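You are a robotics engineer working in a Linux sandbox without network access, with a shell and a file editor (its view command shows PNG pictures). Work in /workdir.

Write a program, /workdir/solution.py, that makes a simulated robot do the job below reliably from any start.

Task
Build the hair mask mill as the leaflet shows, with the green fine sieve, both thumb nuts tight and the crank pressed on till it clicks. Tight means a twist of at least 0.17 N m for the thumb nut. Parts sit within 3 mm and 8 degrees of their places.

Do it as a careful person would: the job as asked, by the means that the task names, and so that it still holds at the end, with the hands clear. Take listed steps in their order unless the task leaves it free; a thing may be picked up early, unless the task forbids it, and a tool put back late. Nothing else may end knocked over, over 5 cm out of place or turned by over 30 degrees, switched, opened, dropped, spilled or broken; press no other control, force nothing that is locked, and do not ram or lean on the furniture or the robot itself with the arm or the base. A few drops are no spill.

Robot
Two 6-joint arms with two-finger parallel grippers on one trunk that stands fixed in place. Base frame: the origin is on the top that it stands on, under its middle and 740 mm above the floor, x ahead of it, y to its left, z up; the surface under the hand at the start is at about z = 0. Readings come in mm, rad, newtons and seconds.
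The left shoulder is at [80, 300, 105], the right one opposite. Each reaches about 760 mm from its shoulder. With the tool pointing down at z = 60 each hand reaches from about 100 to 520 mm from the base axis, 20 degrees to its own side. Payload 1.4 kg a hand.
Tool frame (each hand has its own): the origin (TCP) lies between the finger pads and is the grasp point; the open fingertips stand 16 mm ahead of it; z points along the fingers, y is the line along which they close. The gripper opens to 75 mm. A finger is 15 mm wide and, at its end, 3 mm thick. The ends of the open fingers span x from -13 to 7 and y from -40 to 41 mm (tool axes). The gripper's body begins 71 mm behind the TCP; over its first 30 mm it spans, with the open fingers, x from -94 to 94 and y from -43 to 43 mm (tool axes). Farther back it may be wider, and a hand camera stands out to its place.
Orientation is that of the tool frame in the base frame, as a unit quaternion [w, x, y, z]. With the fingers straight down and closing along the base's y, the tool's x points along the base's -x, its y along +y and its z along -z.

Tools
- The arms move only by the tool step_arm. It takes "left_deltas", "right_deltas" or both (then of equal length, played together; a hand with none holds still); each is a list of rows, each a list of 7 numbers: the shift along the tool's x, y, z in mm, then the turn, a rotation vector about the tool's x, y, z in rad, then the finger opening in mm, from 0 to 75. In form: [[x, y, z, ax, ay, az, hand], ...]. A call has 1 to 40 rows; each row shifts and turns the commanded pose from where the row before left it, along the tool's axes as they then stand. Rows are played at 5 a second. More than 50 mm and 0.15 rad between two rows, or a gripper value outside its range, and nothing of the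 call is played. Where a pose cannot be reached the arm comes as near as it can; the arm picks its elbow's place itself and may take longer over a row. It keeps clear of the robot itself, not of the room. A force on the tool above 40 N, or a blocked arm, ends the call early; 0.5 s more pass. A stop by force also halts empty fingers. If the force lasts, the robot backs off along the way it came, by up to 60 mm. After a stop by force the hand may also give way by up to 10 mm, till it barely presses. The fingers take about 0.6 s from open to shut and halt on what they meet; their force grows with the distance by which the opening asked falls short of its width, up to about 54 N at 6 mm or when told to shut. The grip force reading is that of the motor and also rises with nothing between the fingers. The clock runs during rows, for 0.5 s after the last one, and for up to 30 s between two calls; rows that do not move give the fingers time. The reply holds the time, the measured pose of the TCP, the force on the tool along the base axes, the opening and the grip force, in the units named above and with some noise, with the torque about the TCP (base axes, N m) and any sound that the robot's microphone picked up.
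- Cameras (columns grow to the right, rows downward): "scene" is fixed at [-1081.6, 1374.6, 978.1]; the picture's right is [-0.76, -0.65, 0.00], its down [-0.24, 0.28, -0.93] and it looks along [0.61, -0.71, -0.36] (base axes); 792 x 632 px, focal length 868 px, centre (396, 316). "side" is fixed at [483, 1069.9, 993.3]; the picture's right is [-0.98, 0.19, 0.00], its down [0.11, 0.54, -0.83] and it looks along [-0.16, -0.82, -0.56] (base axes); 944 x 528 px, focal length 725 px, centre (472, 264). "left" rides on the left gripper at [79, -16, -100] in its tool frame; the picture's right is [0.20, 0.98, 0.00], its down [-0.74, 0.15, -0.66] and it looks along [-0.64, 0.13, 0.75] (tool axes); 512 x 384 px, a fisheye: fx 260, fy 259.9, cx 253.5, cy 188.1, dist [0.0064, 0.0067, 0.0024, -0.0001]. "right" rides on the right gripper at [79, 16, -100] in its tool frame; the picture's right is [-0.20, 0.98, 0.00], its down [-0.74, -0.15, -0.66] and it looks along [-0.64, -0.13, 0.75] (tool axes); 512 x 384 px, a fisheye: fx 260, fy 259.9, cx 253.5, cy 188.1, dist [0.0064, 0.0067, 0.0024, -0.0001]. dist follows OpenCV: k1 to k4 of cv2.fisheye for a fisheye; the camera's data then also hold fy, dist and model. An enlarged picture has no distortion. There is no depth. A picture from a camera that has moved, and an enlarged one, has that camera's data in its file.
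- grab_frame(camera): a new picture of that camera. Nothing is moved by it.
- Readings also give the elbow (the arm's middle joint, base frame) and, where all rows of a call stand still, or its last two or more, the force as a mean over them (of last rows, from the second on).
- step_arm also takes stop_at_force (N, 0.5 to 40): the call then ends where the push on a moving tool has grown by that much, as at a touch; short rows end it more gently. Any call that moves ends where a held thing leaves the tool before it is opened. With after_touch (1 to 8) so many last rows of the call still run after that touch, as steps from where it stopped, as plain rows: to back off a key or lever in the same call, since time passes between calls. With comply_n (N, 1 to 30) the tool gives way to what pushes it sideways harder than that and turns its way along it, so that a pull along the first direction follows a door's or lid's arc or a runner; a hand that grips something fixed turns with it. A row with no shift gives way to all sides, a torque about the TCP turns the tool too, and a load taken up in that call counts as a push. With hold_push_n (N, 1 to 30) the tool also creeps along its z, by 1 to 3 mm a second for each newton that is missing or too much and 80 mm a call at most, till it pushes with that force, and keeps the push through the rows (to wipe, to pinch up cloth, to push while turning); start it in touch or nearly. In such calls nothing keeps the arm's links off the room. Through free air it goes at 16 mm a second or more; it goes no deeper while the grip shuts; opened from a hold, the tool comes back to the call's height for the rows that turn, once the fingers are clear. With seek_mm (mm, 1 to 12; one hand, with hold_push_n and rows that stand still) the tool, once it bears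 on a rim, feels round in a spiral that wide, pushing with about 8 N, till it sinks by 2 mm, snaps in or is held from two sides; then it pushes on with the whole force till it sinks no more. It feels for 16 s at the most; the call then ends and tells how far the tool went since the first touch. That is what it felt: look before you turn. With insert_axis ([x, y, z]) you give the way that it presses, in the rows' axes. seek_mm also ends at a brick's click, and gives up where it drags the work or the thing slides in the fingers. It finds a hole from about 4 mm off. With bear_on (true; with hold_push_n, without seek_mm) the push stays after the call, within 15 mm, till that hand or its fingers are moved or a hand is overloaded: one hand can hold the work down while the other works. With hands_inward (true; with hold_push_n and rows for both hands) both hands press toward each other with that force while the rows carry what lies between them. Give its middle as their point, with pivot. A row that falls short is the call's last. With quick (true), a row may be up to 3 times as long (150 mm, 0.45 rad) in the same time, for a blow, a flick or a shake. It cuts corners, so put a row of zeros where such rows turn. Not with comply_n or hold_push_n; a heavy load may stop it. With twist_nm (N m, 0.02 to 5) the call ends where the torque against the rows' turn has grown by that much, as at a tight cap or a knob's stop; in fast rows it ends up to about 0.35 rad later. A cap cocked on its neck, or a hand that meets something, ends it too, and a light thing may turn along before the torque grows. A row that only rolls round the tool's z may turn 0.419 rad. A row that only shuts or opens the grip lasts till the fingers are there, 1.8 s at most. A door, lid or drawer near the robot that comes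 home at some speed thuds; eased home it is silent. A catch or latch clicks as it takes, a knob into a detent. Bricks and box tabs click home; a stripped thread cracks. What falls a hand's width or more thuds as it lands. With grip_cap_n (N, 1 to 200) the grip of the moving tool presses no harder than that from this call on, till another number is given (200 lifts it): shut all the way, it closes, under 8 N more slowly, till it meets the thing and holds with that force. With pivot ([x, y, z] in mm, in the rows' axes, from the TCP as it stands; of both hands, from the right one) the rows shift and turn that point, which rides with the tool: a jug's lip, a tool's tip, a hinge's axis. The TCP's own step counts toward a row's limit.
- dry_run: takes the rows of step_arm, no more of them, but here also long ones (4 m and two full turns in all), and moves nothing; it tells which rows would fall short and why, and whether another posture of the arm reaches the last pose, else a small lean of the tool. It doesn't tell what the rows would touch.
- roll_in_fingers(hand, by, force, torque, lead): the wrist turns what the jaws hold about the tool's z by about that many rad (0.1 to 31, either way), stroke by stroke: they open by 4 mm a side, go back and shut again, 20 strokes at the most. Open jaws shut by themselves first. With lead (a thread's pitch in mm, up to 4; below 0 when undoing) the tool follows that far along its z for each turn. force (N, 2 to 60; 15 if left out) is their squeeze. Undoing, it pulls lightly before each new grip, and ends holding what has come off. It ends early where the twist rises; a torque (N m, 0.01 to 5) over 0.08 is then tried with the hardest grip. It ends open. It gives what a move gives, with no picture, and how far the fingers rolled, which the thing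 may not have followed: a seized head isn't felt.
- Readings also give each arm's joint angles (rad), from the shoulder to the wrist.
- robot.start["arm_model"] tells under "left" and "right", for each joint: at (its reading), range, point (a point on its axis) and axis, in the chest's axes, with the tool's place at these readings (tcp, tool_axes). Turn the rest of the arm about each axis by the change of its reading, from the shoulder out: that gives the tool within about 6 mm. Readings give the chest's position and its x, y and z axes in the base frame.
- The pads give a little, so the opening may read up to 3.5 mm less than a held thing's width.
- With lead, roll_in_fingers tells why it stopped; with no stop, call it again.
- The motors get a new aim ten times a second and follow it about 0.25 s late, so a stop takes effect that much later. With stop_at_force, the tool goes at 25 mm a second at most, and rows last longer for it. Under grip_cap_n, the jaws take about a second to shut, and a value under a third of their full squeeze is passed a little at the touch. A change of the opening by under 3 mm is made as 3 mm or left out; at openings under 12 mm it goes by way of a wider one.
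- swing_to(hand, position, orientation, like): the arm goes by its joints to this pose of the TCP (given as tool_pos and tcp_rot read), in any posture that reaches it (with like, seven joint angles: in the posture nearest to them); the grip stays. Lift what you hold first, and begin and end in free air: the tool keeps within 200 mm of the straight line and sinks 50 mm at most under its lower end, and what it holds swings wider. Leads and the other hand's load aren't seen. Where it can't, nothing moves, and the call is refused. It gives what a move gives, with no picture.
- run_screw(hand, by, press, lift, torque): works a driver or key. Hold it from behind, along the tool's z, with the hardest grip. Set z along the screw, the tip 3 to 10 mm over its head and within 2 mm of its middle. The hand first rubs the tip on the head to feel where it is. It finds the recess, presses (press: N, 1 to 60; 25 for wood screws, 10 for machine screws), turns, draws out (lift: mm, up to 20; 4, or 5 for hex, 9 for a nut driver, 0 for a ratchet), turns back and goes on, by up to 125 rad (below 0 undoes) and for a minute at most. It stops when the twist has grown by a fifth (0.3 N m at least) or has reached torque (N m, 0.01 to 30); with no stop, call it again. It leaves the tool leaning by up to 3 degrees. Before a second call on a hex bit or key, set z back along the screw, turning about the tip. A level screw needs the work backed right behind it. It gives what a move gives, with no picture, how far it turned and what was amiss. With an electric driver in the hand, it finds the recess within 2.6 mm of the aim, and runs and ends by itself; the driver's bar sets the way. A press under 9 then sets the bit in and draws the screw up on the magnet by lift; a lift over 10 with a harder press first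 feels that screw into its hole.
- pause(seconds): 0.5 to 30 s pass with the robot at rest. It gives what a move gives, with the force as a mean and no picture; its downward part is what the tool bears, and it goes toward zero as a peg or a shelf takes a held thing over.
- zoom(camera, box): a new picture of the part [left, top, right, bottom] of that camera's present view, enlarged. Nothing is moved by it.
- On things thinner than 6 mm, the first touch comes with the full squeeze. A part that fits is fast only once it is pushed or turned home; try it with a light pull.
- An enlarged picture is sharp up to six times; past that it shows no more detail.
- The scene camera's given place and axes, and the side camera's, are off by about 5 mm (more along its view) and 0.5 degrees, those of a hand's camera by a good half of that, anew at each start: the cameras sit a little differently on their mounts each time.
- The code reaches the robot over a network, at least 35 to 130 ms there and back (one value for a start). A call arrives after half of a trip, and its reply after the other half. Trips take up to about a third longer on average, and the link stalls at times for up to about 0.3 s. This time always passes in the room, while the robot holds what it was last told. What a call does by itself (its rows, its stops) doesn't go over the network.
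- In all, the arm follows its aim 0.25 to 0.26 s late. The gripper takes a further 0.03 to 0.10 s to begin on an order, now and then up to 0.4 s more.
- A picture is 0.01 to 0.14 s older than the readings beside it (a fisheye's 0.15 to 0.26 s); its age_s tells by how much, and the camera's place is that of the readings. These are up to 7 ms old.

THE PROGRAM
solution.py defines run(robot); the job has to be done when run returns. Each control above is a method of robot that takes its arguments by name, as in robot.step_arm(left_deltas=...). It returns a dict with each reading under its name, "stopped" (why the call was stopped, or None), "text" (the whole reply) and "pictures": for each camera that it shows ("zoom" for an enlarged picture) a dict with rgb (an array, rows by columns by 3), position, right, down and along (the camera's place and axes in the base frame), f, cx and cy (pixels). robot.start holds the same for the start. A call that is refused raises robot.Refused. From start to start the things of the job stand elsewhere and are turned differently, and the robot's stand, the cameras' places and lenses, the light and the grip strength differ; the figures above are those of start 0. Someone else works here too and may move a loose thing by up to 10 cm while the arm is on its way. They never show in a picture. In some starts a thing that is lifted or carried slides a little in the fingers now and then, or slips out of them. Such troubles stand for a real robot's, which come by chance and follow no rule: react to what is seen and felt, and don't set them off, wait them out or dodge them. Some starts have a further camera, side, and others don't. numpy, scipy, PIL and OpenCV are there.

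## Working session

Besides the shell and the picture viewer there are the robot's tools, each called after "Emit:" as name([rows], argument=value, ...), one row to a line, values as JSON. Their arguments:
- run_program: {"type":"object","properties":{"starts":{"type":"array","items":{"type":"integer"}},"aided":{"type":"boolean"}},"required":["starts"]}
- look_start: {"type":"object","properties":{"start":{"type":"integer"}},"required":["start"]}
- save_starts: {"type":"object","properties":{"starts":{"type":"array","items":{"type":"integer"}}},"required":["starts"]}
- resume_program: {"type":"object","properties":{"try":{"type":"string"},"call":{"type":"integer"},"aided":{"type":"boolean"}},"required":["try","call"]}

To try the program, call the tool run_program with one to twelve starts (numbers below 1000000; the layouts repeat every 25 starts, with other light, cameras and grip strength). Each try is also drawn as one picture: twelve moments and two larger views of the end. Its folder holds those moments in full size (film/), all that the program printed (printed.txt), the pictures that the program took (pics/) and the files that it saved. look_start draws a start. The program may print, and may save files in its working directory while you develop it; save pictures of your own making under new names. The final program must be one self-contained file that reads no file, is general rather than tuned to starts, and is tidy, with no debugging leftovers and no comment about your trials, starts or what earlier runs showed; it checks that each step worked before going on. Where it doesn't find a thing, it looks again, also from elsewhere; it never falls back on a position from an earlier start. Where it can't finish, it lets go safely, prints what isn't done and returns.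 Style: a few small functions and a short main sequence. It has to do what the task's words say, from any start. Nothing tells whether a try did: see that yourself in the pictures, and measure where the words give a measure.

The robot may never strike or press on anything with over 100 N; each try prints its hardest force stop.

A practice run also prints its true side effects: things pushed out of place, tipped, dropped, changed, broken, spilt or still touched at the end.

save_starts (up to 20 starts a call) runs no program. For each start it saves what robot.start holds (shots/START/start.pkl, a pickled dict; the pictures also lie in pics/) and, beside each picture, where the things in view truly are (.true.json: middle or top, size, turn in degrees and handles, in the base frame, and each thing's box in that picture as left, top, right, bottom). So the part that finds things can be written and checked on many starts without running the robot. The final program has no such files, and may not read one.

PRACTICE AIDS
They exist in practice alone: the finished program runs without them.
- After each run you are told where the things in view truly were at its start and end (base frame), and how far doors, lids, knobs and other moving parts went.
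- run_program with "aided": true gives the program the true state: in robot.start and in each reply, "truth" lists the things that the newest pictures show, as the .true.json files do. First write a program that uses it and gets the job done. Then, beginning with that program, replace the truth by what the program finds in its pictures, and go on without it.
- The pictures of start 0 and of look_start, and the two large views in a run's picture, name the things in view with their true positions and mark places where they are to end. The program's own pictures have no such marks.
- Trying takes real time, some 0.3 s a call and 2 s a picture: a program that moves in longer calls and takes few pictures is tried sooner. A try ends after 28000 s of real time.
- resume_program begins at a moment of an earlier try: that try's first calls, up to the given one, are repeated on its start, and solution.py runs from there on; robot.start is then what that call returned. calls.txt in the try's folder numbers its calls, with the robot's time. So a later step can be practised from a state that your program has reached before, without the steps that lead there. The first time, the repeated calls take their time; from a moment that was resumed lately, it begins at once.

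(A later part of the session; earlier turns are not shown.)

```bash
cd /workdir; cat src/4_*.py src/5_*.py
```

```text
# ---------------------------------------------------------------- estimation

def spread(*sigmas):
    """Standard deviations of a pose, given in mm and degrees."""
    return np.array(sigmas) * [1, 1, 1, DEG, DEG, DEG]


class Filter:
    """A Kalman filter over corrections x to the arms' readings and to the poses of the parts."""

    def __init__(self):
        self.x, self.P = np.zeros(0), np.zeros((0, 0))

    def add(self, sigmas):
        self.x, self.P = np.r_[self.x, 0 * sigmas], block_diag(self.P, np.diag(sigmas ** 2))
        return np.arange(len(self.x))[-len(sigmas):]

    def loosen(self, slots, sigmas):
        self.P[slots, slots] += sigmas ** 2

    def fade(self, slots, keep, sigmas):
        """Keep a share of what is known and draw the rest anew."""
        self.x[slots] *= keep
        self.P[slots] *= keep
        self.P[:, slots] *= keep
        self.loosen(slots, sigmas * np.sqrt(1 - keep ** 2))

    def predict(self, model, slots, x):
        """A pose that depends on some slots of x, and its Jacobian."""
        T, pick = model(x), np.eye(len(x))[slots]
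        return T, slopes(lambda v: untwist(inv(T) @ model(x + v @ pick)), np.zeros(len(slots))) @ pick

    def update(self, model, slots, fit, noise):
        """Take in what the edges in a picture say about a pose."""
        x = self.x
        for _ in range(3):
            T, J = self.predict(model, slots, x)
            gain = self.P @ J.T @ np.linalg.inv(np.eye(6) + fit.information @ (J @ self.P @ J.T + noise))
            x, last = self.x + gain @ (fit.pull - fit.information @ (untwist(inv(fit.pose) @ T) + J @ (self.x - x))), x
            if norm((J @ (x - last))[3:]) < .5 * DEG:
                break
        P = self.P - gain @ fit.information @ J @ self.P
        self.x, self.P = x, (P + P.T) / 2

    def insist(self, model, slots, sigmas):
        """Take in that a pose is about the identity."""
        self.update(model, slots, Fit(np.eye(4), 1., np.diag(sigmas ** -2), np.zeros(6)), np.zeros((6, 6)))
# ---------------------------------------------------------------- arms
# Joints: azimuth, shoulder, elbow, wrist pitch, wrist side and roll.

LIMITS = np.array([[-2.58, -1.536, .035, -1.536, -1.535, -2.059], [2.58, 2.059, 3.054, 1.536, 1.535, 2.059]])
FLANGE = turn("y", np.pi / 2) @ shift(44, 0, 166.3)
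STIFFNESS = np.array([80, 80, 80, 40, 10, 10]) * 1e3
FRICTION = np.array([.42, 1.1, 1.05, .87, .8, .75]) * DEG
JOINT_ERROR = np.array([1, 1, 1, 3, 2, 2.5]) * DEG
JOINT_PLAY = np.array([.15, .2, .2, .2, .15, .15]) * DEG
BASE_ERROR = spread(8, 4, 4, .4, .6, .5)
MOUNT_ERROR = spread(1.8, 1.8, 4, .25, .25, .25)
SUBSETS = np.array(list(itertools.product((0, 1), repeat=6))[1:])


def links(side, q):
    """The frames of the upper arm, the forearm, the wrist and the tool."""
    upper = shift(60, 300 * side, 105) @ turn("z", q[0]) @ shift(20) @ turn("y", q[1])
    fore = upper @ shift(z=264) @ turn("y", q[2] - np.pi / 2)
    wrist = fore @ shift(245, 0, 60) @ turn("y", q[3])
    return upper, fore, wrist, wrist @ shift(74) @ turn("z", q[4]) @ turn("x", q[5]) @ FLANGE


def joints(side, tool):
    """The joint angles that put the tool at a pose, or None."""
    flange = tool @ inv(FLANGE)
    x, y, z = flange[:3, 3] - [60, 300 * side, 105]
    azimuth = np.arctan2(y, x)
    M = turn("z", -azimuth) @ flange
    pitch = np.arctan2(-M[2, 0], M[0, 0])
    r, z = np.hypot(x, y) - 20 - 74 * np.cos(pitch), z + 74 * np.sin(pitch)
    forearm = np.hypot(245, 60)
    cosine = (r * r + z * z - 264 ** 2 - forearm ** 2) / (2 * 264 * forearm)
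    if abs(cosine) > 1:
        return None
    bend = np.arccos(cosine)
    shoulder = np.arctan2(r, z) - np.arctan2(forearm * np.sin(bend), 264 + forearm * cosine)
    elbow = bend + np.arctan2(60, 245)
    return np.array([azimuth, shoulder, elbow, pitch - shoulder - elbow + np.pi / 2,
                     np.arcsin(np.clip(M[1, 0], -1, 1)), np.arctan2(-M[1, 2], M[1, 1])])


def leeway(q):
    """How far the joints are from their nearest limit."""
    return -1. if q is None else min((q - LIMITS[0]).min(), (LIMITS[1] - q).min())


def between(a, b, step):
    """Evenly spaced joint angles after a, up to b."""
    count = max(1, int(np.ceil(norm(b - a) / step)))
    return [a + (b - a) * k / count for k in range(1, count + 1)]


class Arm:
    """One arm as its motors see it, with a joint servo that works against the friction."""

    def __init__(self, robot, name, side, belief):
        self.robot, self.name, self.side, self.belief = robot, name, side, belief
        self.errors = np.array([belief.add(e) for e in (JOINT_ERROR, JOINT_PLAY, BASE_ERROR, MOUNT_ERROR)])
        self.slots, self.seen_at = self.errors.ravel(), np.zeros(6)
        self.lag, self.kick = np.array([-FRICTION, FRICTION]), np.full((2, 6), .15 * DEG)
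        self.clicks = 0
        self.read(robot.start)
        self.opening = min(self.width, 75.)
        start = robot.start["pictures"][name]
        camera = shift(*start["position"])
        camera[:3, :3] = Rotation.from_matrix(np.c_[start["right"], start["down"], start["along"]]).as_matrix()
        self.mount, self.lens = inv(self.tool(self.q)) @ camera, Picture(start, self)
        self.aim_at(self.q)

    def tool(self, q):
        """Where the motors believe the tool to be."""
        return links(self.side, q)[3]

    def base(self, x):
        return about((60, 300 * self.side, 0), twist(x[self.errors[2]]))

    def frames(self, x, q):
        """Where the links truly are at these readings."""
        return self.base(x) @ links(self.side, q + x[self.errors[0]] + x[self.errors[1]])

    def pose(self, x=None, q=None):
        return self.frames(self.belief.x if x is None else x, self.q if q is None else q)[3]

    def camera(self, x, q=None):
        return self.pose(x, q) @ self.mount @ twist(x[self.errors[3]])

    def reading(self, tool):
        """The readings at which the tool truly has a pose, or None."""
        x = self.belief.x
        q = joints(self.side, inv(self.base(x)) @ tool)
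        return None if q is None else q - x[self.errors[0]] - x[self.errors[1]]

    def reach(self, tool):
        """Like reading, but the tool leans outward where the wrist cannot bend enough."""
        for _ in range(8):
            q = self.reading(tool)
            if q is None or q[3] < LIMITS[1, 3] - 1.5 * DEG:
                break
            lean = turn("z", q[0])[:3, 1] * (LIMITS[1, 3] - 2 * DEG - q[3]) * .6
            tool = about(tool[:3, 3], twist([0, 0, 0, *lean])) @ tool
        return q if leeway(q) > 0 else None

    def drift(self, q):
        """What is known of the joints' play fades as they move."""
        self.belief.fade(self.errors[1], np.exp(-np.sqrt(norm(q - self.seen_at)) * 1.5), JOINT_PLAY)
        self.seen_at = q

    def read(self, reply):
        """Take the joint angles from the readings; the tool's position is the finest of them."""
        T = shift(*reply[self.name + "_tool_pos"])
        T[:3, :3] = Rotation.from_quat(np.roll(reply[self.name + "_tcp_rot"], -1)).as_matrix()
        a = np.array(reply[self.name + "_joint angles"])[[0, 1, 3, 4, 5, 6]]
        q = (a - [0, 0, 0, 0, np.pi / 2, 0]) * [-self.side, 1, 1, 1, self.side, -self.side]
        weight = np.array([1, 1, 1, .01, .01, .01]) ** -1. * 10
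        J = slopes(lambda v: untwist(inv(T) @ self.tool(v)) * weight, q)
        self.q = q - np.linalg.solve(J.T @ J + 1e6 * np.eye(6), J.T @ (untwist(inv(T) @ self.tool(q)) * weight))
        self.width = reply[self.name + "_gripper_width"]
        self.clicks += "click" in reply["text"]
        self.drift(self.q)

    def aim_at(self, q):
        """Give the motors an absolute aim close to where they are; rows only count from the last aim."""
        self.aim = np.clip(q, LIMITS[0] + DEG, LIMITS[1] - DEG)
        T = self.tool(self.aim)
        self.read(self.robot.swing_to(hand=self.name, position=T[:3, 3].tolist(),
                                      orientation=np.roll(Rotation.from_matrix(T[:3, :3]).as_quat(), 1).tolist()))

    def send(self, aims, opening=None, **options):
        """Play joint aims, one to a row. Tells whether a twist that was asked for ended them."""
        self.opening = self.opening if opening is None else float(np.clip(opening, 0, 75))
        rows = []
        for aim in np.clip(aims, LIMITS[0] + .2 * DEG, LIMITS[1] - .2 * DEG):
            row = untwist(inv(self.tool(self.aim)) @ self.tool(aim))
            for q in between(self.aim, aim, norm(aim - self.aim) / max(norm(row[:3]) / 45, norm(row[3:]) / .14, .5) + 1e-9):
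                rows.append([*untwist(inv(self.tool(self.aim)) @ self.tool(q)).tolist(), self.opening])
                self.aim = q
        for k in range(0, len(rows), 40):
            reply = self.robot.step_arm(**{self.name + "_deltas": rows[k:k + 40]}, **options)
            self.read(reply)
            stopped = reply["stopped"] or "out of reach" in reply["text"] and "out of reach"
            if stopped or "twist_nm" in options:
                self.aim_at(self.q)
            if stopped and "torque grew" not in stopped:
                raise Trouble(f"the {self.name} arm was stopped: {stopped}")
            if stopped:
                return True
        return False

    def lead(self, motion, least=.1 * DEG):
        """How far the aim has to be ahead of each joint for a motion; the middle of its play for none."""
        return np.where(motion > least, self.lag[1], np.where(motion < -least, self.lag[0], self.lag.mean(0)))

    def follow(self, corners, opening=None, speed=.13, ease=.012, learn=True, **options):
        """Move through a list of joint angles, ease off at the end, and learn how far each joint trails."""
        if any(q is None for q in corners):
            raise Trouble(f"the {self.name} arm cannot reach that far")
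        corners = np.array([self.q, *corners])
        marks = np.r_[0, np.cumsum(norm(np.diff(corners, axis=0), axis=1))]
        left = [0., ease]
        while left[-1] < marks[-1]:
            left.append(left[-1] + min(speed, ease + .6 * left[-1]))
        path = np.array([np.interp(marks[-1] - np.array(left[::-1]), marks, column) for column in corners.T]).T
        heading, aims = np.zeros(6), []
        for k in range(1, len(path)):
            ahead = path[min(k + 2, len(path) - 1)] - path[k - 1]
            heading = np.where(abs(ahead) > .1 * DEG, ahead, heading)
            aims.append(path[k] + self.lead(heading))
        resisted = self.send(aims + aims[-1:], opening, **options)
        if learn:
            short = np.clip(path[-1] - self.q, -.5 * DEG, .5 * DEG) * (heading != 0)
            self.lag += np.where([heading < 0, heading > 0], .5, .2) * short
        return resisted

    def glide(self, *tools, **options):
        """Move the tool slowly along straight lines."""
        path = []
        for a, b in zip((self.pose(), *tools), tools):
            step = untwist(inv(a) @ b)
            count = int(max(norm(step[:3]) / 12, norm(step[3:]) / .1)) + 1
            path += [self.reach(a @ twist(step * k / count)) for k in range(1, count + 1)]
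        self.follow(path, **{"speed": .05, **options})

    def nudge(self, step):
        """Move some joints a little with a short pulse; the friction then holds them."""
        goal, ways = self.q + step, np.array([step < 0, step > 0])
        pulse = goal + self.lead(step, 0) + np.sign(step) * (self.kick * ways).sum(0)
        self.send([pulse, pulse, goal + self.lag.mean(0)])
        self.kick += ways * .6 * np.clip(np.sign(step) * (goal - self.q), -.4 * DEG, .4 * DEG)

    def error(self, q, goal, nose, weights):
        """How far a point that rides with the tool, and the tool's turn, are from where a goal pose has them."""
        T = self.pose(None, q)
        return np.r_[apply(T - goal, nose), untwist(T @ inv(goal))[3:]] * weights

    def miss(self, *target):
        return norm(self.error(self.q, *target))

    def settle(self, goal, nose, weights, tolerance):
        """Nudge the joints towards a goal pose, as few at a time as will do, since each one scatters."""
        for _ in range(16):
            miss = self.error(self.q, goal, nose, weights)
            if norm(miss) < tolerance:
                break
            J = slopes(lambda q: self.error(q, goal, nose, weights), self.q)
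            steps = [-np.linalg.solve(M.T @ M + 400 * np.eye(6), M.T @ miss) for M in J * SUBSETS[:, None]]
            self.nudge(min(steps, key=lambda step: norm(miss + J @ step) ** 2 + norm(J * (step != 0) * .12 * DEG) ** 2
                           + 1e3 * (leeway(self.q + step) < min(DEG, leeway(self.q)))))

    def press(self, force):
        """Push straight down through the give of the joints."""
        J = slopes(lambda q: untwist(self.pose(None, q) @ inv(self.pose())), self.q)
        J[:3] = slopes(lambda q: self.pose(None, q)[:3, 3], self.q)
        aim = self.q - J[2] * force / STIFFNESS + self.lead(np.linalg.solve(J, -np.eye(6)[2] * 2))
        self.send(between(self.aim, aim, .015) + [aim] * 2)

    def relax(self):
        """Aim at where the joints are."""
        self.send(between(self.aim, self.q + self.lag.mean(0), .04))

    def grip(self, opening, **options):
        """Move the fingers while the joints stay where they are."""
        self.relax()
        self.send([self.aim] * 2, opening, **options)

    def picture(self, points=None):
        """A plain picture, or an enlarged one round some points."""
        if points is None:
            return Picture(self.robot.grab_frame(camera=self.name)["pictures"][self.name], self)
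        pixels = self.lens.project(apply(inv(self.camera(self.belief.x)), points))
        half = np.clip(np.ptp(pixels, axis=0).max() / 2 + 14, 44, 150)
        centre = np.clip((pixels.min(0) + pixels.max(0)) / 2, half, self.lens.size - half)
        return self.zoom(np.r_[centre - half, centre + half])

    def zoom(self, frame):
        return Picture(self.robot.zoom(camera=self.name, box=[int(v) for v in frame])["pictures"]["zoom"], self)
```

```bash
cd /workdir; cat src/6_*.py src/7_*.py
```

```text
# ---------------------------------------------------------------- the scene

MODEL_ERROR = np.diag(spread(.1, .1, .1, .1, .1, .1) ** 2)
FAIR_FIT, GOOD_FIT = .33, .42
CELLS = np.moveaxis(np.mgrid[-20:760:10, -880:760:10, 4:480:10], 0, -1).astype(float)
ON_TABLE = spread(100, 100, .2, .15, .15, 20)


class Part:
    """A part of the mill. It lies on the table, or its parent is the stand or the arm that holds it."""

    def __init__(self, kind, belief):
        self.kind, self.shape, self.belief = kind, kind.shape, belief
        self.own, self.parent, self.place, self.score = belief.add(ON_TABLE), None, None, 1.
        self.size = belief.add(np.array([.15 / min(self.shape.radius, 50)]))

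    @property
    def slots(self):
        return np.r_[self.own, self.parent.slots] if self.parent else self.own

    def pose(self, x=None):
        x = self.belief.x if x is None else x
        T = about(apply(self.place, self.shape.middle), twist(x[self.own])) @ self.place
        return self.parent.pose(x) @ T if self.parent else T

    def put(self, parent, place, sigmas):
        self.parent, self.place = parent, place
        self.belief.fade(self.own, 0, sigmas)

    def hand_over(self, parent, sigmas):
        """Tie the part to another parent where it is, and allow for a little movement."""
        belief = self.belief
        T, before = belief.predict(self.pose, self.slots, belief.x)
        self.parent, self.place, belief.x[self.own] = parent, inv(parent.pose()) @ T if parent else T, 0
        after, F = belief.predict(self.pose, self.slots, belief.x)[1], np.eye(len(belief.x))
        F[self.own] += np.linalg.solve(after[:, self.own], before - after)
        belief.P = F @ belief.P @ F.T
        belief.loosen(self.own, sigmas)

    def seen_in(self, picture):
        """The part's pose in a camera's frame as a function of the corrections, and the slots that matter."""
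        def model(x):
            T = inv(picture.arm.camera(x, picture.q)) @ self.pose(x)
            return shift(*apply(T, self.shape.middle) * -x[self.size]) @ T

        return model, np.union1d(picture.arm.slots, np.r_[self.slots, self.size])

    def gap(self, T, U):
        return norm(apply(T - U, [[0, 0, 0], self.shape.middle]), axis=1).max()

    def twin(self, T, reference):
        """Of the poses that look the same as T, the one nearest to the reference."""
        R = inv(T) @ reference
        angle = np.arctan2(R[1, 0] - R[0, 1], R[0, 0] + R[1, 1])
        step = 2 * np.pi / self.kind.folds if self.kind.folds else 1e-6
        return T @ turn("z", np.round(angle / step) * step)


def patches(tint):
    """The outline of each tinted patch, and how far it reaches in the directions of the compass."""
    for level in (.5, .75, 1, 1.25, 1.5):
        mask = cv2.morphologyEx((tint > level).astype(np.uint8), cv2.MORPH_CLOSE, np.ones((3, 3)))
        outlines, nesting = cv2.findContours(mask, cv2.RETR_CCOMP, cv2.CHAIN_APPROX_NONE)
        for k, outline in enumerate(outlines):
            if len(outline) > 14 and nesting[0, k, 3] < 0:
                yield (outline[:, 0] @ COMPASS.T).max(0) + .5, outline


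def share_around(mask, outline):
    """How much of a band round an outline lies in a mask."""
    inside = cv2.fillConvexPoly(np.zeros(mask.shape, np.uint8), cv2.convexHull(outline), 1)
    return mask[cv2.dilate(inside, np.ones((17, 17))) > cv2.dilate(inside, np.ones((7, 7)))].mean()


def guesses(part, picture):
    """(Quality, pose) for each way that the part on the table would explain a patch of its colour."""
    camera, wood = picture.arm.camera(part.belief.x, picture.q), picture.wood(-.25)
    for reach, outline in patches(part.kind.tint(*picture.colours)):
        pixel = reach @ COMPASS * 2 / len(COMPASS)
        ray, reach = camera[:3, :3] @ picture.ray(pixel), reach - COMPASS @ pixel
        for rest in part.kind.rests:
            middle = apply(rest, part.shape.patch).mean(0)
            distance = (middle[2] - camera[2, 3]) / min(ray[2], -.01)
            if distance > 700 or not .3 < reach.mean() * distance / picture.focal[0] / part.shape.radius < 1.5:
                continue
            spot = camera[:3, 3] + distance * ray - [0, 0, middle[2]]
            poses = np.array([shift(*spot) @ turn("z", a) @ shift(-middle[0], -middle[1]) @ rest
                              for a in np.arange(0, 360, 6) * DEG])
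            seen = inv(camera) @ poses
            points = part.shape.patch @ seen[:, :3, :3].transpose(0, 2, 1) + seen[:, None, :3, 3]
            miss = (picture.project(points) @ COMPASS.T).max(1) - COMPASS @ pixel - reach
            off = miss @ COMPASS * 2 / len(COMPASS)
            miss -= off @ COMPASS.T
            error = np.hypot(miss.std(1), .4 * miss.mean(1)) / (.6 + .04 * reach.mean())
            for k in {error[:30].argmin(), 30 + error[30:].argmin()} if part.kind.folds == 1 else [error.argmin()]:
                back = camera[:3, :3] @ picture.ray(pixel - off[k])
                move = back * distance * ray[2] / back[2] - distance * ray
                if error[k] < 2:
                    yield share_around(wood, outline) * np.exp(-.5 * error[k] ** 2), shift(*move) @ poses[k]


class Scene:
    """The arms and the parts, and what the cameras tell about them."""

    def __init__(self, robot):
        self.belief = Filter()
        self.arms = [Arm(robot, "right", -1, self.belief), Arm(robot, "left", 1, self.belief)]
        self.parts = [Part(kind, self.belief) for kind in KIT]
        self.stand, self.room, self.free, self.shunned = self.parts[0], None, np.zeros(CELLS.shape[:3], bool), []

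    def known(self):
        lost = [part for part in self.parts if part.place is None]
        return [part for part in self.parts if part not in lost and part.parent not in lost]

    def mounted(self):
        return [part for part in self.parts if part is self.stand or part.parent is self.stand]

    def screens(self, picture, part):
        """What may hide a part in a picture, with its pose in the camera's frame."""
        x = self.belief.x
        eye, tool = inv(picture.arm.camera(x, picture.q)), picture.arm.pose(x, picture.q)
        sight = unit(apply(eye @ part.pose(), part.shape.middle))
        things = [(fingers(round(picture.width)), eye @ tool), (BODY, eye @ tool)]
        things += [(other.shape, eye @ other.pose()) for other in self.known() if other is not part]
        return [(shape, T) for shape, T in things
                if norm(np.cross(apply(T, shape.middle), sight)) < shape.radius + part.shape.radius]

    def fit(self, part, pictures, starts=()):
        """The best plausible fit of a part to pictures from one place, begun where it is expected and at starts."""
        pictures[0].arm.drift(pictures[0].q)
        expected, J = self.belief.predict(*part.seen_in(pictures[0]), self.belief.x)
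        S = J @ self.belief.P @ J.T + MODEL_ERROR
        stiffness, screens = np.linalg.inv(S), self.screens(pictures[0], part)

        def surprise(T, slack):
            v = untwist(inv(expected) @ T)
            return v @ np.linalg.solve(S + np.diag(slack ** 2), v)

        reach = np.clip(2 * np.sqrt(np.trace(S[:3, :3]) / 2), 1.5, min(6, part.shape.radius / 4))
        starts = [expected] + [part.twin(expected @ inv(part.pose()) @ T, expected) for T in starts]
        fits = [fit_edges(pictures, part.shape, T, expected, stiffness, screens, reach)
                for T in starts if surprise(T, spread(3, 3, 3, 3, 3, 6)) < 30]
        return max((fit for fit in fits if surprise(fit.pose, np.zeros(6)) < 40),
                   key=lambda fit: fit.score, default=Fit(expected))

    def observe(self, part, pictures, starts=(), jump=None):
        """Correct the belief by a part's edges, allowing that it made a jump. Tells whether they were seen."""
        fit = self.fit(part, pictures, starts)
        if jump is not None and fit.score < max(part.score - .05, GOOD_FIT + .03):
            before = self.belief.P.copy()
            self.belief.loosen(part.own, jump)
            others = [shift(*step) @ part.pose() for step in np.r_[np.eye(3), -np.eye(3)] * jump[:3]]
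            moved = self.fit(part, pictures, [*starts, *others])
            fit, self.belief.P = (moved, self.belief.P) if moved.score > max(fit.score + .06, GOOD_FIT) else (fit, before)
        if fit.score > FAIR_FIT:
            part.score = fit.score
            self.belief.update(*part.seen_in(pictures[0]), fit, MODEL_ERROR)
        return fit.score > FAIR_FIT

    def sightings(self, part, picture):
        """(Weight, pose) for each free place on the table where a picture seems to show a part."""
        taken, found = [other.pose() for other in self.known() if other is not part and not other.parent], []
        for quality, T in sorted(guesses(part, picture), key=lambda guess: -guess[0]):
            if quality > .1 and all(part.gap(T, U) > 8 for U in taken):
                taken.append(T)
                part.put(None, T, ON_TABLE)
                found.append((np.sqrt(quality) * (self.fit(part, [picture]).score - GOOD_FIT), T))
        return [(weight, T) for weight, T in found if weight > 0]

    def find(self, part, pictures):
        """Search pictures for a part on the table and take the place that they agree on most."""
        found, near = [self.sightings(part, picture) for picture in pictures], max(12, .4 * part.shape.radius)
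        ranked = [(weight + sum(max((w for w, U in some if part.gap(T, U) < near), default=0) for some in found), k, T)
                  for k, some in enumerate(found) for weight, T in some]
        part.place = None
        if ranked:
            _, first, T = max(ranked, key=lambda entry: entry[0])
            part.put(None, part.twin(T, turn("z", -90 * DEG)) if part is self.stand else T, ON_TABLE)
            for k in sorted(range(len(pictures)), key=lambda k: (k != first, not found[k])):
                self.observe(part, [pictures[k]], [U for _, U in found[k]])
        return bool(ranked)

    def balance(self, pictures):
        """Learn the colour that each camera sees the wood in."""
        spots = box(np.arange(100, 450, 10), np.arange(-300, 300, 10), [0])
        for arm in self.arms:
            colours = []
            for picture in (picture for picture in pictures if picture.arm is arm):
                X = apply(inv(arm.camera(self.belief.x, picture.q)), spots)
                colours += list(picture.rgb[tuple(picture.project(X[picture.shows(X)]).astype(int).T[::-1])])
            colours = np.array(colours, float)
            arm.wood = np.median(colours[colours[:, 1] > .7 * np.percentile(colours[:, 1], 75)], 0)

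    def meet_fingers(self, picture):
        """Learn how a camera sits on its hand from a picture of the open fingers."""
        arm = picture.arm

        def model(x):
            return inv(arm.mount @ twist(x[arm.errors[3]]))

        expected, J = self.belief.predict(model, arm.errors[3], self.belief.x)
        stiffness = np.linalg.inv(J @ self.belief.P @ J.T + MODEL_ERROR)
        fit = max((fit_edges([picture], fingers(round(picture.width, 1)), shift(*off) @ expected, expected, stiffness, (), 2.5)
                   for off in box((-3, 0, 3), (-3, 0, 3), (-5, 0, 5))), key=lambda fit: fit.score)
        if fit.score > .36:
            self.belief.update(model, arm.errors[3], fit, 9 * MODEL_ERROR)
        return fit.score > .36

    def carve(self, pictures):
        """Map the other things in the room: they may be wherever no camera saw past to the bare table."""
        cells, free = CELLS, self.free
        for picture in pictures:
            grain = cv2.morphologyEx(picture.wood(.03).astype(np.uint8), cv2.MORPH_CLOSE, np.ones((35, 35)))
            bare = binary_erosion(picture.wood(-.3) & (grain > 0), iterations=2)
            X = apply(inv(picture.arm.camera(self.belief.x, picture.q)), cells[:, :, :30])
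            shown = picture.shows(X)
            free[:, :, :30][shown] |= bare[tuple(picture.project(X[shown]).astype(int).T[::-1])]
        footprints = np.concatenate([apply(part.pose(), part.shape.points)[:, :2] for part in self.known()])
        free[cKDTree(footprints).query(cells[:, :, 0, :2])[0] < 28] = True
        x, y, z = np.moveaxis(cells, -1, 0)
        free |= (x < 140) & (abs(y) < 400) & (z > 110) & ((abs(y) > 25) | (x > 45 - .3 * z))  # over the robot's own feet
        solid = ~np.logical_or.accumulate(free, axis=2)
        self.room = cKDTree(cells[solid & ~binary_erosion(solid, border_value=1)])
# ---------------------------------------------------------------- planning

def balls(xs, ys, zs, radius):
    return np.array([(*centre, radius) for centre in box(xs, ys, zs)], float)


LINK_BALLS = (balls([0], [0], (170, 220, 264), 42), balls((50, 100, 150, 200, 245), [0], [60], 36),
              np.r_[balls((0, 40, 74), [0], [0], 36), balls([74], [0], (45, 80), 32)])
BODY_BALLS = np.r_[balls((-80, -55, -30, -5), (-38, -13, 13, 38), [-85], 14), balls((40, 65), (-10, 10), [-105], 15),
                   balls([92], (-16, 16), [-112], 19), balls([-44], [0], (-115, -145), 32)]
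FINGER_PLANES = [block.hull.equations for block in finger_blocks(1, 0)]
RAISED, PARKED = np.array([[0, -.6, 1.95, 1.3, 0, 0], [0, -.6, 1.4, 1.4, 0, 0]])
SHOULDER = np.eye(6)[1]
BLOCKED, DETOUR = 30, 5
HOVER = 4


def folding(side, q):
    """How far the hand is from where the robot no longer lets it come nearer to its own shoulder and upper arm."""
    upper, _, _, tool = links(side, q)
    X = apply(inv(upper) @ tool, [[65, -20 * side, -156], [-39, 0, -150], [94, -16 * side, -112]])
    nearest = np.clip(X, [[12, 0, 70], [12, 0, 70], [0, 0, 0]], [[12, 0, 264], [12, 0, 264], [0, 0, 60]])
    return (norm(X - nearest, axis=1) - [76, 142, 95]).min()


class Space:
    """What an arm has to keep clear of while it handles a part."""

    def __init__(self, scene, arm, part=None):
        self.scene, self.arm = scene, arm
        lying = [other for other in scene.known() if other is not part and other.parent is not arm]
        self.points = np.concatenate([apply(other.pose(), other.shape.points[::2]) for other in lying] + [[[0, 0, -99]]])
        self.tree = cKDTree(self.points)
        self.partner = self.balls(scene.arms[arm is scene.arms[0]], PARKED, 40)[1]

    def balls(self, arm, q, opening):
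        """The tool's pose, and balls that cover the arm down to the roots of the fingers."""
        frames = arm.frames(self.scene.belief.x, q)
        hand = np.r_[BODY_BALLS, balls((-75, -50, -25, -2), (-opening / 2 - 15, opening / 2 + 15), [-66], 12)]
        return frames[3], np.concatenate([np.c_[apply(T, B[:, :3]), B[:, 3]] for T, B in zip(frames, (*LINK_BALLS, hand))])

    def crowding(self, q, opening, width, margin, load=np.zeros((0, 3))):
        """0 where the arm, its fingers between two openings and a load have room; BLOCKED where they touch."""
        tool, B = self.balls(self.arm, q, opening)
        X = apply(inv(tool), self.points[abs(self.points - tool[:3, 3]).max(1) < 100])
        X[:, 1] = abs(X[:, 1]) - np.clip(abs(X[:, 1]) - 1, width / 2, opening / 2)
        tips = apply(tool, np.r_[box((-6, 7), (-opening / 2 - 2, opening / 2 + 2), [FINGERTIP]), load])
        near = min((X @ E[:, :3].T + E[:, 3]).max(1).min(initial=99) for E in FINGER_PLANES)
        near = min(near, self.tree.query(tips, distance_upper_bound=50)[0].min())
        body = min((self.tree.query(B[:, :3], distance_upper_bound=90)[0] - B[:, 3]).min(), (B[:, 2] - B[:, 3]).min())
        room = (self.scene.room.query(np.r_[B[:, :3], tips], distance_upper_bound=90)[0] - np.r_[B[:, 3], tips[:, 0] * 0]).min()
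        partner = (norm(B[:, None, :3] - self.partner[:, :3], axis=2) - B[:, 3:] - self.partner[:, 3]).min()
        fold = folding(self.arm.side, q)
        ratios = np.array([near / margin, tips[:, 2].min() / margin if margin > 10 else 1, body / (margin + 12),
                           room / (margin + 15), partner / 60, fold / 30])
        return 3 * (np.maximum(1 - ratios, 0) ** 2).sum() + 6 * (fold < 0) + BLOCKED * (min(near, body, tips[:, 2].min()) < .3)

    def route(self, goal, opening):
        """Corners of a roomy way to some joint angles: up by the shoulder, across and down."""
        load = np.vstack([np.zeros((0, 3))] + [apply(inv(self.arm.pose()) @ part.pose(), part.shape.points[::25])
                                               for part in self.scene.known() if part.parent is self.arm])
        start, lifts = self.arm.q, (0, .15, .3, .5)
        routes = [[start - a * SHOULDER, goal - b * SHOULDER, goal] for a in lifts for b in lifts]
        routes += [[start - a * SHOULDER, np.r_[start[0], RAISED[1:4], start[4:]], np.r_[goal[0], RAISED[1:4], goal[4:]],
                    goal - a * SHOULDER, goal] for a in lifts[1:3]]

        def cost(route):
            path = [q for a, b in zip([start, *route], route) if norm(a - b) for q in between(a, b, .07)]
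            return sum(.05 + self.crowding(q, opening, opening, 25, load) for q in path)

        return min((route for route in routes if min(map(leeway, route)) > -DEG), key=cost)


@dataclass
class Hold:
    """An arm holding a part at a pose, which may be that of a seat on the stand."""
    arm: Arm
    grip: Grip
    pose: np.ndarray
    cost: float
    seat: np.ndarray = None


def headroom(part, pose, grip):
    """How far the tool has to rise for the fingertips to clear a part."""
    return apply(pose, part.shape.points)[:, 2].max() - apply(pose @ grip.tool, [0, 0, FINGERTIP])[2] + 15


def holds(spaces, part, pose, ways, rise=0):
    """For each (arm, grip), the best way to hold a part at a pose and to lift it all but straight by rise."""
    best, turns = {}, part.kind.folds or 24
    for arm, grip in ways:
        options = []
        for k in range(turns):
            T = pose @ turn("z", 2 * np.pi * k / turns)
            T = T @ grip.tilt if grip.tilt is not None and upright(T) else T
            q = arm.reading(T @ grip.tool)
            if leeway(q) > -3 * DEG and q[3] > 1 or leeway(q) > 2 * DEG:
                room = min(leeway(q), leeway(arm.reading(shift(z=rise) @ T @ grip.tool))) if rise else leeway(q)
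                options.append((grip.cost + 4 * max(1 - room / (12 * DEG), 0) ** 2 + .1 * norm(q[4:]) ** 2, T))
        least = BLOCKED
        for cost, T in sorted(options, key=lambda option: option[0]):
            cost += 8 * sum(other is arm and norm(untwist(inv(U) @ T @ grip.tool) / spread(25, 25, 25, 25, 25, 25)) < 1
                            for other, U in spaces[arm].scene.shunned)
            if cost < least:
                qs = [arm.reach(shift(z=z) @ T @ grip.tool) for z in np.linspace(0, max(headroom(part, T, grip), rise + 15), 3)]
                cost += max(BLOCKED if q is None else spaces[arm].crowding(q, grip.opening, grip.width, 6) for q in qs)
            if cost < least:
                least, best[arm, grip] = cost, Hold(arm, grip, T, cost)
    return best


def leading(options, count):
    """The cheapest few holds of each arm."""
    keys = sorted(options, key=lambda key: options[key].cost)
    return {key: options[key] for arm in {arm for arm, _ in keys} for key in [k for k in keys if k[0] is arm][:count]}


def cheapest(picks, puts):
    """The best pair of holds with one arm and grip, and its cost."""
    pairs = [(picks[key].cost + puts[key].cost, picks[key], puts[key]) for key in picks if key in puts]
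    return min(pairs, key=lambda pair: pair[0], default=(np.inf, None, None))


def upright(pose):
    return pose[2, 2] > .85


def raises(grip):
    """Whether a grip on a lying part can set it upright without the hand meeting the table."""
    return (grip.tilt @ grip.tool)[2, 2] < -.65


def resting(part, pose):
    """The way of lying on the table that a pose is nearest to."""
    return max(part.kind.rests, key=lambda rest: rest[2, :3] @ pose[2, :3])


def free_seats(scene, part):
    taken = [other.place[:3, 3] for other in scene.mounted() if other is not part and other.kind is part.kind]
    return [seat for seat in part.kind.seats if all(norm(seat[:3, 3] - spot) > 20 for spot in taken)]


def free_spots(space, part):
    """Places on the table with room for a part, those between it and the stand first."""
    scene = space.scene
    spots = np.array(box(np.arange(140, 520, 35), np.arange(-560, 400, 35), [4]), float)
    room = np.minimum(scene.room.query(spots)[0], cKDTree(space.points * [1, 1, 0]).query(spots)[0]) - part.shape.radius
    way = norm(spots - part.pose()[:3, 3], axis=1) + 1.5 * norm(spots - scene.stand.pose()[:3, 3], axis=1)
    order = np.argsort(way - 6 * np.minimum(room, 60))
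    return spots[order[room[order] > 18]] * [1, 1, 0]


def detour(spaces, part, picks, rest, goals, best):
    """Better a (cost, pick, put) by a stop on the table, in a rest from which one of the goal holds follows."""
    picks, goals = leading(picks, 4), leading(goals, 4)
    least = [min(hold.cost for hold in options.values()) for options in (picks, goals)]
    for count, spot in enumerate(free_spots(next(iter(spaces.values())), part)[:80]):
        if best[0] < sum(least) + DETOUR + 1 + count / 6:
            break
        for yaw in np.arange(0, 360 / part.kind.folds, 30) * DEG if part.kind.folds else [0]:
            pose = shift(*spot) @ turn("z", yaw) @ shift(*-apply(rest, part.shape.middle)[:2]) @ rest
            cost, pick, put = cheapest(picks, holds(spaces, part, pose, picks))
            if cost + DETOUR + least[1] < best[0]:
                cost += DETOUR + min(cheapest(holds(spaces, part, pose, goals), goals)[0], least[1] + BLOCKED)
                best = min(best, (cost, pick, put), key=lambda option: option[0])
    return best


def plan(scene, part):
    """How to pick a part and where to put it: on a seat, or else on the table from where it can go on."""
    spaces, pose, puts = {arm: Space(scene, arm, part) for arm in scene.arms}, part.pose(), {}
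    ways, tumbles = (list(itertools.product(scene.arms, grips)) for grips in (part.kind.grips, part.kind.tumbles))
    picks = holds(spaces, part, pose, ways if upright(pose) else tumbles)
    for seat in free_seats(scene, part):
        for key, hold in holds(spaces, part, scene.stand.pose() @ seat, ways, part.kind.mouths[0][0] + HOVER).items():
            hold.seat = seat
            puts[key] = min(hold, puts.get(key, hold), key=lambda hold: hold.cost)
    if not picks or not puts:
        raise Trouble(f"no way to {'pick' if puts else 'fit'} the {part.kind.name}")
    raising = {key: hold for key, hold in picks.items() if upright(pose) or raises(key[1])}
    best = detour(spaces, part, raising, np.eye(4), puts, cheapest(picks, puts)) if raising else (np.inf, None, None)
    if not upright(pose):
        goals = {(arm, grip): Hold(arm, grip, None, 2 * DETOUR) for arm, grip in tumbles
                 if raises(grip) and (pose @ grip.tool)[2, 2] < 0}
        best = detour(spaces, part, picks, resting(part, pose), goals, best)
    if best[1] is None:
        raise Trouble(f"no way to bring the {part.kind.name} to the stand")
    return best[1:]


def longest_stroke(scene, nut):
    """The hold and the headings of the longest roomy turn round a nut on its stud."""
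    options = []
    for arm, grip in itertools.product(scene.arms, nut.kind.grips):
        space, centre = Space(scene, arm, nut), nut.pose()[:3, 3]
        headings = np.arctan2(centre[1] - 300 * arm.side, centre[0] - 60) + np.arange(-105, 106, 7) * DEG
        qs = [arm.reading(shift(*centre) @ turn("z", heading) @ grip.tool) for heading in headings]
        roomy = [leeway(q) > 3 * DEG and space.crowding(q, grip.opening, grip.width, 3) < 1.5 for q in qs]
        for ok, run in itertools.groupby(range(len(qs)), roomy.__getitem__):
            run = list(run)
            if ok and len(run) > 4:
                sway = np.ptp([qs[k][:3] for k in run], axis=0).sum()
                options.append((Hold(arm, grip, None, 15 * sway - len(run)), headings[run]))
    if not options:
        raise Trouble("no room to turn the thumb nut")
    return min(options, key=lambda option: option[0].cost)
```

```bash
cd /workdir; cat src/8_*.py src/9_*.py
```

```text
# ---------------------------------------------------------------- moving and looking

VIEWS = np.array([[-.05, -.24, 1.72, 1.37, .66, .82], [.82, .1, 1.07, 1.3, .45, 1.46], [.71, -.02, 1.78, .41, .46, 1.89],
                  [-.14, -.06, 1.73, 1.24, .58, 1.93], [.42, -.36, 1.98, 1.38, .56, 1.92],
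                  [.16, -.81, 2.09, 1.08, -.49, 1.7], [.38, -.18, 1.92, 1.39, -.81, -1.7]])
FREE = 1e3
NUDGED = spread(4, 4, .2, .15, .15, 6)
PITCH, TIGHT, NUT_OPENING = 1., .26, 33
SLID = spread(2.5, 2.5, 2.5, 5, 5, 5)


def travel(scene, arm, goal, opening=None):
    """Go through free air to some joint angles, after the other arm has made room."""
    other = scene.arms[arm is scene.arms[0]]
    if norm(other.q - PARKED) > .1:
        other.follow(Space(scene, other).route(PARKED, other.opening))
    if goal is None:
        raise Trouble(f"the {arm.name} arm cannot reach that far")
    arm.follow(Space(scene, arm).route(goal, max(arm.opening, opening or 0)), opening)


def views(scene):
    return [(arm, view * [-arm.side, 1, 1, 1, -arm.side, -arm.side]) for arm in scene.arms for view in VIEWS]


def survey(scene):
    """Find all parts and map the room."""
    pictures = []
    for arm in scene.arms[::-1]:
        arm.follow([arm.q - .35 * SHOULDER, RAISED])
        scene.meet_fingers(arm.zoom([150, 110, 370, 260]))
    for arm in scene.arms:
        for view in (view for other, view in views(scene) if other is arm):
            arm.follow([view], 0)
            pictures.append(arm.picture())
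        arm.follow([PARKED])
    scene.balance(pictures)
    for part in scene.parts:
        scene.find(part, pictures)
    scene.carve(pictures)


def search(scene, part, near):
    """Look for a part from one viewpoint after another, those that show a place best first."""
    def remoteness(entry):
        X = apply(inv(entry[0].camera(scene.belief.x, entry[1])), near)
        return norm(X) * (1 + 2 * (1 - unit(X)[2])) + 150 * (norm(entry[0].q - PARKED) < .1)

    pictures = []
    for arm, view in sorted(views(scene), key=remoteness):
        travel(scene, arm, view, 0)
        pictures.append(arm.picture())
        if len(pictures) in (2, 4, 8, 14) and scene.find(part, pictures):
            return scene.carve(pictures)
    raise Trouble(f"the {part.kind.name} was not found")


def look(arm, part, *more):
    """A plain picture, and one enlarged round a part and some more points."""
    return [arm.picture(), arm.picture(np.vstack([apply(part.pose(), part.shape.points), *more]))]


def spot(scene, arm, part):
    """Look closely at a part that is to be picked up, and give up if it is not where it was."""
    before, pictures = part.pose(), look(arm, part)
    if len(part.kind.rests) > 1 or not scene.observe(part, pictures, jump=NUDGED):
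        scene.find(part, pictures)
    if part.place is None or part.gap(part.pose(), before) > 15:
        raise Trouble(f"the {part.kind.name} is not where it was")


# ---------------------------------------------------------------- handling

def pick(scene, part, hold):
    arm, grip = hold.arm, hold.grip

    def aim(rise):
        return shift(z=rise) @ part.twin(part.pose(), hold.pose) @ grip.tool

    rise = headroom(part, hold.pose, grip)
    travel(scene, arm, arm.reach(aim(rise)), grip.opening)
    spot(scene, arm, part)
    arm.glide(aim(rise - 5), aim(6))
    if not scene.observe(part, look(arm, part), jump=NUDGED):
        raise Trouble(f"the {part.kind.name} is no longer between the fingers")
    arm.glide(aim(0))
    arm.settle(aim(0), [0, 0, FINGERTIP - 4], np.array([1, 1, 1, 25, 25, 25]), 1.5)
    arm.grip(0, grip_cap_n=part.kind.squeeze)
    if not -4.5 < arm.width - grip.width < 2.5:
        raise Trouble(f"the fingers missed the {part.kind.name}")
    held = inv(part.pose()) @ part.twin(part.pose(), hold.pose) @ grip.tool
    part.hand_over(arm, spread(.7, 2, .7, 2, 2, 2))
    scene.belief.insist(lambda x: inv(arm.pose(x)) @ part.pose(x) @ held, part.slots, spread(FREE, .3, FREE, .7, FREE, .7))
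    arm.glide(shift(z=20) @ arm.pose())
    watch(scene, part, look(arm, part))


def watch(scene, part, pictures):
    """See how a part sits in the fingers."""
    if part.parent.width < 2.5:
        raise Trouble(f"the {part.kind.name} has slipped out of the fingers")
    scene.belief.loosen(part.own, spread(.15, .05, .15, .1, .4, .1))
    scene.observe(part, pictures, jump=SLID)


def watch_stand(scene, pictures):
    """See where the stand is, by itself and by what is on it."""
    if not any([scene.observe(part, pictures, jump=NUDGED if part is scene.stand else None) for part in scene.mounted()]):
        raise Trouble("the stand is not where it was")


def carrying(part, pose):
    """The tool's pose that brings a held part to a pose."""
    return pose @ inv(part.pose()) @ part.parent.pose()


def let_go(part, hold, parent, sigmas):
    """Open the fingers and rise clear of the part."""
    arm = hold.arm
    arm.grip(hold.grip.opening)
    part.hand_over(parent, sigmas)
    arm.glide(shift(z=headroom(part, hold.pose, hold.grip)) @ arm.pose())


def set_down(scene, part, hold):
    """Put a held part on the table."""
    arm = hold.arm
    pose = matching(part, hold.pose, hold)
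    travel(scene, arm, arm.reach(carrying(part, shift(z=25) @ pose)))
    watch(scene, part, look(arm, part))
    arm.glide(carrying(part, shift(z=-2) @ pose))
    let_go(part, hold, None, NUDGED)
    pose = part.pose() @ inv(hold.grip.tilt) if upright(pose) and hold.grip.tilt is not None else part.pose()
    rest = resting(part, pose)
    pose = pose @ inv(rest)
    part.put(None, shift(*pose[:2, 3]) @ turn("z", np.arctan2(pose[1, 0], pose[0, 0])) @ rest, ON_TABLE)


def matching(part, pose, hold):
    """Of the poses that look the same as a pose, the one that has the tool as planned."""
    return part.twin(pose, hold.pose @ hold.grip.tool @ inv(hold.arm.pose()) @ part.pose())


def line_up(scene, part, hold, seat, mouth, guide, tolerance):
    """Bring a held part just over a mouth, so that the shoulder alone can sink it in. Gives the way down."""
    arm, stand = hold.arm, scene.stand
    for attempt in range(6):
        pose = matching(part, stand.pose() @ shift(z=mouth) @ seat, hold)
        pictures = look(arm, part, apply(pose, part.shape.points))
        watch(scene, part, pictures)
        watch_stand(scene, pictures)
        pose = matching(part, stand.pose() @ shift(z=mouth) @ seat, hold)
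        if guide is not stand:
            axis = guide.pose()
            pose[:2, 3] = apply(axis, [0, 0, pose[2, 3] - axis[2, 3]])[:2]
        q, nose = arm.reach(carrying(part, pose)), (inv(arm.pose()) @ part.pose())[:3, 3]
        if q is None:
            raise Trouble(f"the {part.kind.name} cannot be brought to its seat")
        down = SHOULDER / norm(pose[:2, 3] - arm.frames(scene.belief.x, q)[0, :2, 3])
        goal = arm.pose(None, q - HOVER * down)
        weights = np.array([1, 1, .3, 12, 12, 50 if part.kind.folds == 2 else 8])
        if arm.miss(goal, nose, weights) < tolerance * (1.3 + .15 * attempt):
            break
        if arm.miss(goal, nose, weights) > 3:
            arm.glide(goal)
        arm.settle(goal, nose, weights, tolerance)
    return q, down


def height(scene, part, seat):
    """How far a part is above its seat."""
    return (inv(scene.stand.pose() @ seat) @ part.pose())[2, 3]


def thread(scene, part, hold, seat, mouth, guide, tolerance):
    """Lower a held part through a mouth; where it catches on the rim, lift it and line it up anew."""
    arm, depth = hold.arm, min(mouth + 1, 8)
    for _ in range(5):
        q, down = line_up(scene, part, hold, seat, mouth, guide, tolerance)
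        arm.follow([arm.q + down * (height(scene, part, seat) - mouth + depth)], speed=.02, learn=False)
        pictures = look(arm, part)
        watch(scene, part, pictures)
        watch_stand(scene, pictures)
        if height(scene, part, seat) < mouth - 2.5:
            return
        arm.follow([arm.q - down * (HOVER + 2)], learn=False)
    raise Trouble(f"the {part.kind.name} does not go on")


def fit_on(scene, part, hold):
    """Bring a held part over the stand and in through its mouths."""
    arm, stand, seat = hold.arm, scene.stand, hold.seat

    def aim(rise):
        return carrying(part, matching(part, stand.pose() @ shift(z=rise) @ seat, hold))

    entry = max(part.kind.mouths[0][0], 125 - seat[2, 3]) + 15
    travel(scene, arm, arm.reach(aim(entry)))
    pictures = look(arm, part, apply(stand.pose(), box((-POST_X, POST_X), [0], [STUD_TOP])))
    watch(scene, part, pictures)
    watch_stand(scene, pictures)
    for mouth, name, tolerance in part.kind.mouths:
        arm.glide(aim(mouth + HOVER + 2))
        thread(scene, part, hold, seat, mouth, next(other for other in scene.parts if other.kind.name == name), tolerance)


def lower_home(scene, part, hold):
    """Lower a part that is on its guide the rest of the way, and let it go."""
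    arm, rest = hold.arm, height(scene, part, hold.seat) - part.kind.proud
    if rest > 1:
        arm.glide(shift(z=-rest - 1) @ arm.pose(), speed=.03, learn=False)
    let_go(part, hold, scene.stand, NUDGED)
    check(scene, arm, part, hold.seat, part.kind.proud)


def check(scene, arm, part, seat, proud=0.):
    """Look whether a part sits on its seat, or as far above it as it goes by itself."""
    place = part.twin(seat, inv(scene.stand.pose()) @ part.pose())
    part.put(scene.stand, shift(z=proud) @ place, spread(.7, .7, .4 + .2 * proud, .7, .7, 3))
    scene.belief.loosen(scene.stand.own, spread(.7, .7, 0, 0, 0, .5))
    pictures = look(arm, part)
    scene.observe(scene.stand, pictures, jump=NUDGED)
    if not scene.observe(part, pictures, jump=SLID) or height(scene, part, seat) > proud + 2:
        raise Trouble(f"the {part.kind.name} does not sit on its seat")


def tighten(scene, nut, seat):
    """Run a nut down its stud, stroke by stroke, until it sits on the bar and resists a firm twist."""
    hold, headings = longest_stroke(scene, nut)
    arm, grip, sweep = hold.arm, hold.grip, np.ptp(headings) / (2 * np.pi)

    def tool(heading, rise=0.):
        return shift(*nut.pose()[:3, 3]) @ shift(z=rise) @ turn("z", heading) @ grip.tool

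    def measure():
        scene.belief.loosen(nut.own, spread(.05, .05, .3, .1, .1, 0))
        watch_stand(scene, look(arm, nut))
        return height(scene, nut, seat)

    travel(scene, arm, arm.reach(tool(headings[-1], 26)), NUT_OPENING)
    heights = [measure()]
    arm.glide(tool(headings[-1], 20), tool(headings[-1]))
    while len(heights) < 4 + 2 / sweep or heights[-1] < heights[-int(2 / sweep) - 3] - .7:
        last = heights[-1] < 1.3 + sweep * PITCH
        arm.grip(0, grip_cap_n=48 if last else 22)
        if abs(arm.width - grip.width) > 3:
            raise Trouble("the fingers missed the thumb nut")
        path = [arm.reading(tool(a, PITCH * (a - headings[-1]) / (2 * np.pi) - .3)) for a in headings[::-1]]
        tight = arm.follow(path, ease=.1, learn=False, **{"twist_nm": TIGHT} if last else {})
        arm.grip(NUT_OPENING)
        nut.place = shift(z=-np.clip(heights[-1], 0, sweep * PITCH / 2)) @ nut.place
        if tight and measure() < 1:
            return arm.glide(shift(z=26) @ arm.pose())
        now = np.arctan2(*(arm.pose() @ inv(grip.tool))[1::-1, 0])
        arm.follow([arm.reading(tool(a)) for a in headings if np.sin(a - now) > 0 or a == headings[-1] or not tight],
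                   ease=.04, learn=False)
        heights.append(measure())
    raise Trouble("the thumb nut does not run down")
# ---------------------------------------------------------------- the job

def mount(scene, part):
    near = scene.stand.pose()[:3, 3]
    for _ in range(8):
        try:
            if part.place is None:
                search(scene, part, near)
            near = part.pose()[:3, 3]
            first, second = plan(scene, part)
            pick(scene, part, first)
            if second.seat is None:
                set_down(scene, part, second)
                continue
            fit_on(scene, part, second)
            lower_home(scene, part, second)
            if part.kind is THUMB_NUT:
                tighten(scene, part, second.seat)
            return
        except Trouble as trouble:
            print(trouble)
            if part.parent is not None:
                raise
            scene.shunned.append((first.arm, first.pose @ first.grip.tool))
            first.arm.follow([first.arm.q - .2 * SHOULDER])
    raise Trouble("too many tries")


def run(robot):
    scene = Scene(robot)
    survey(scene)
    for part in scene.parts[1:]:
        mount(scene, part)
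```

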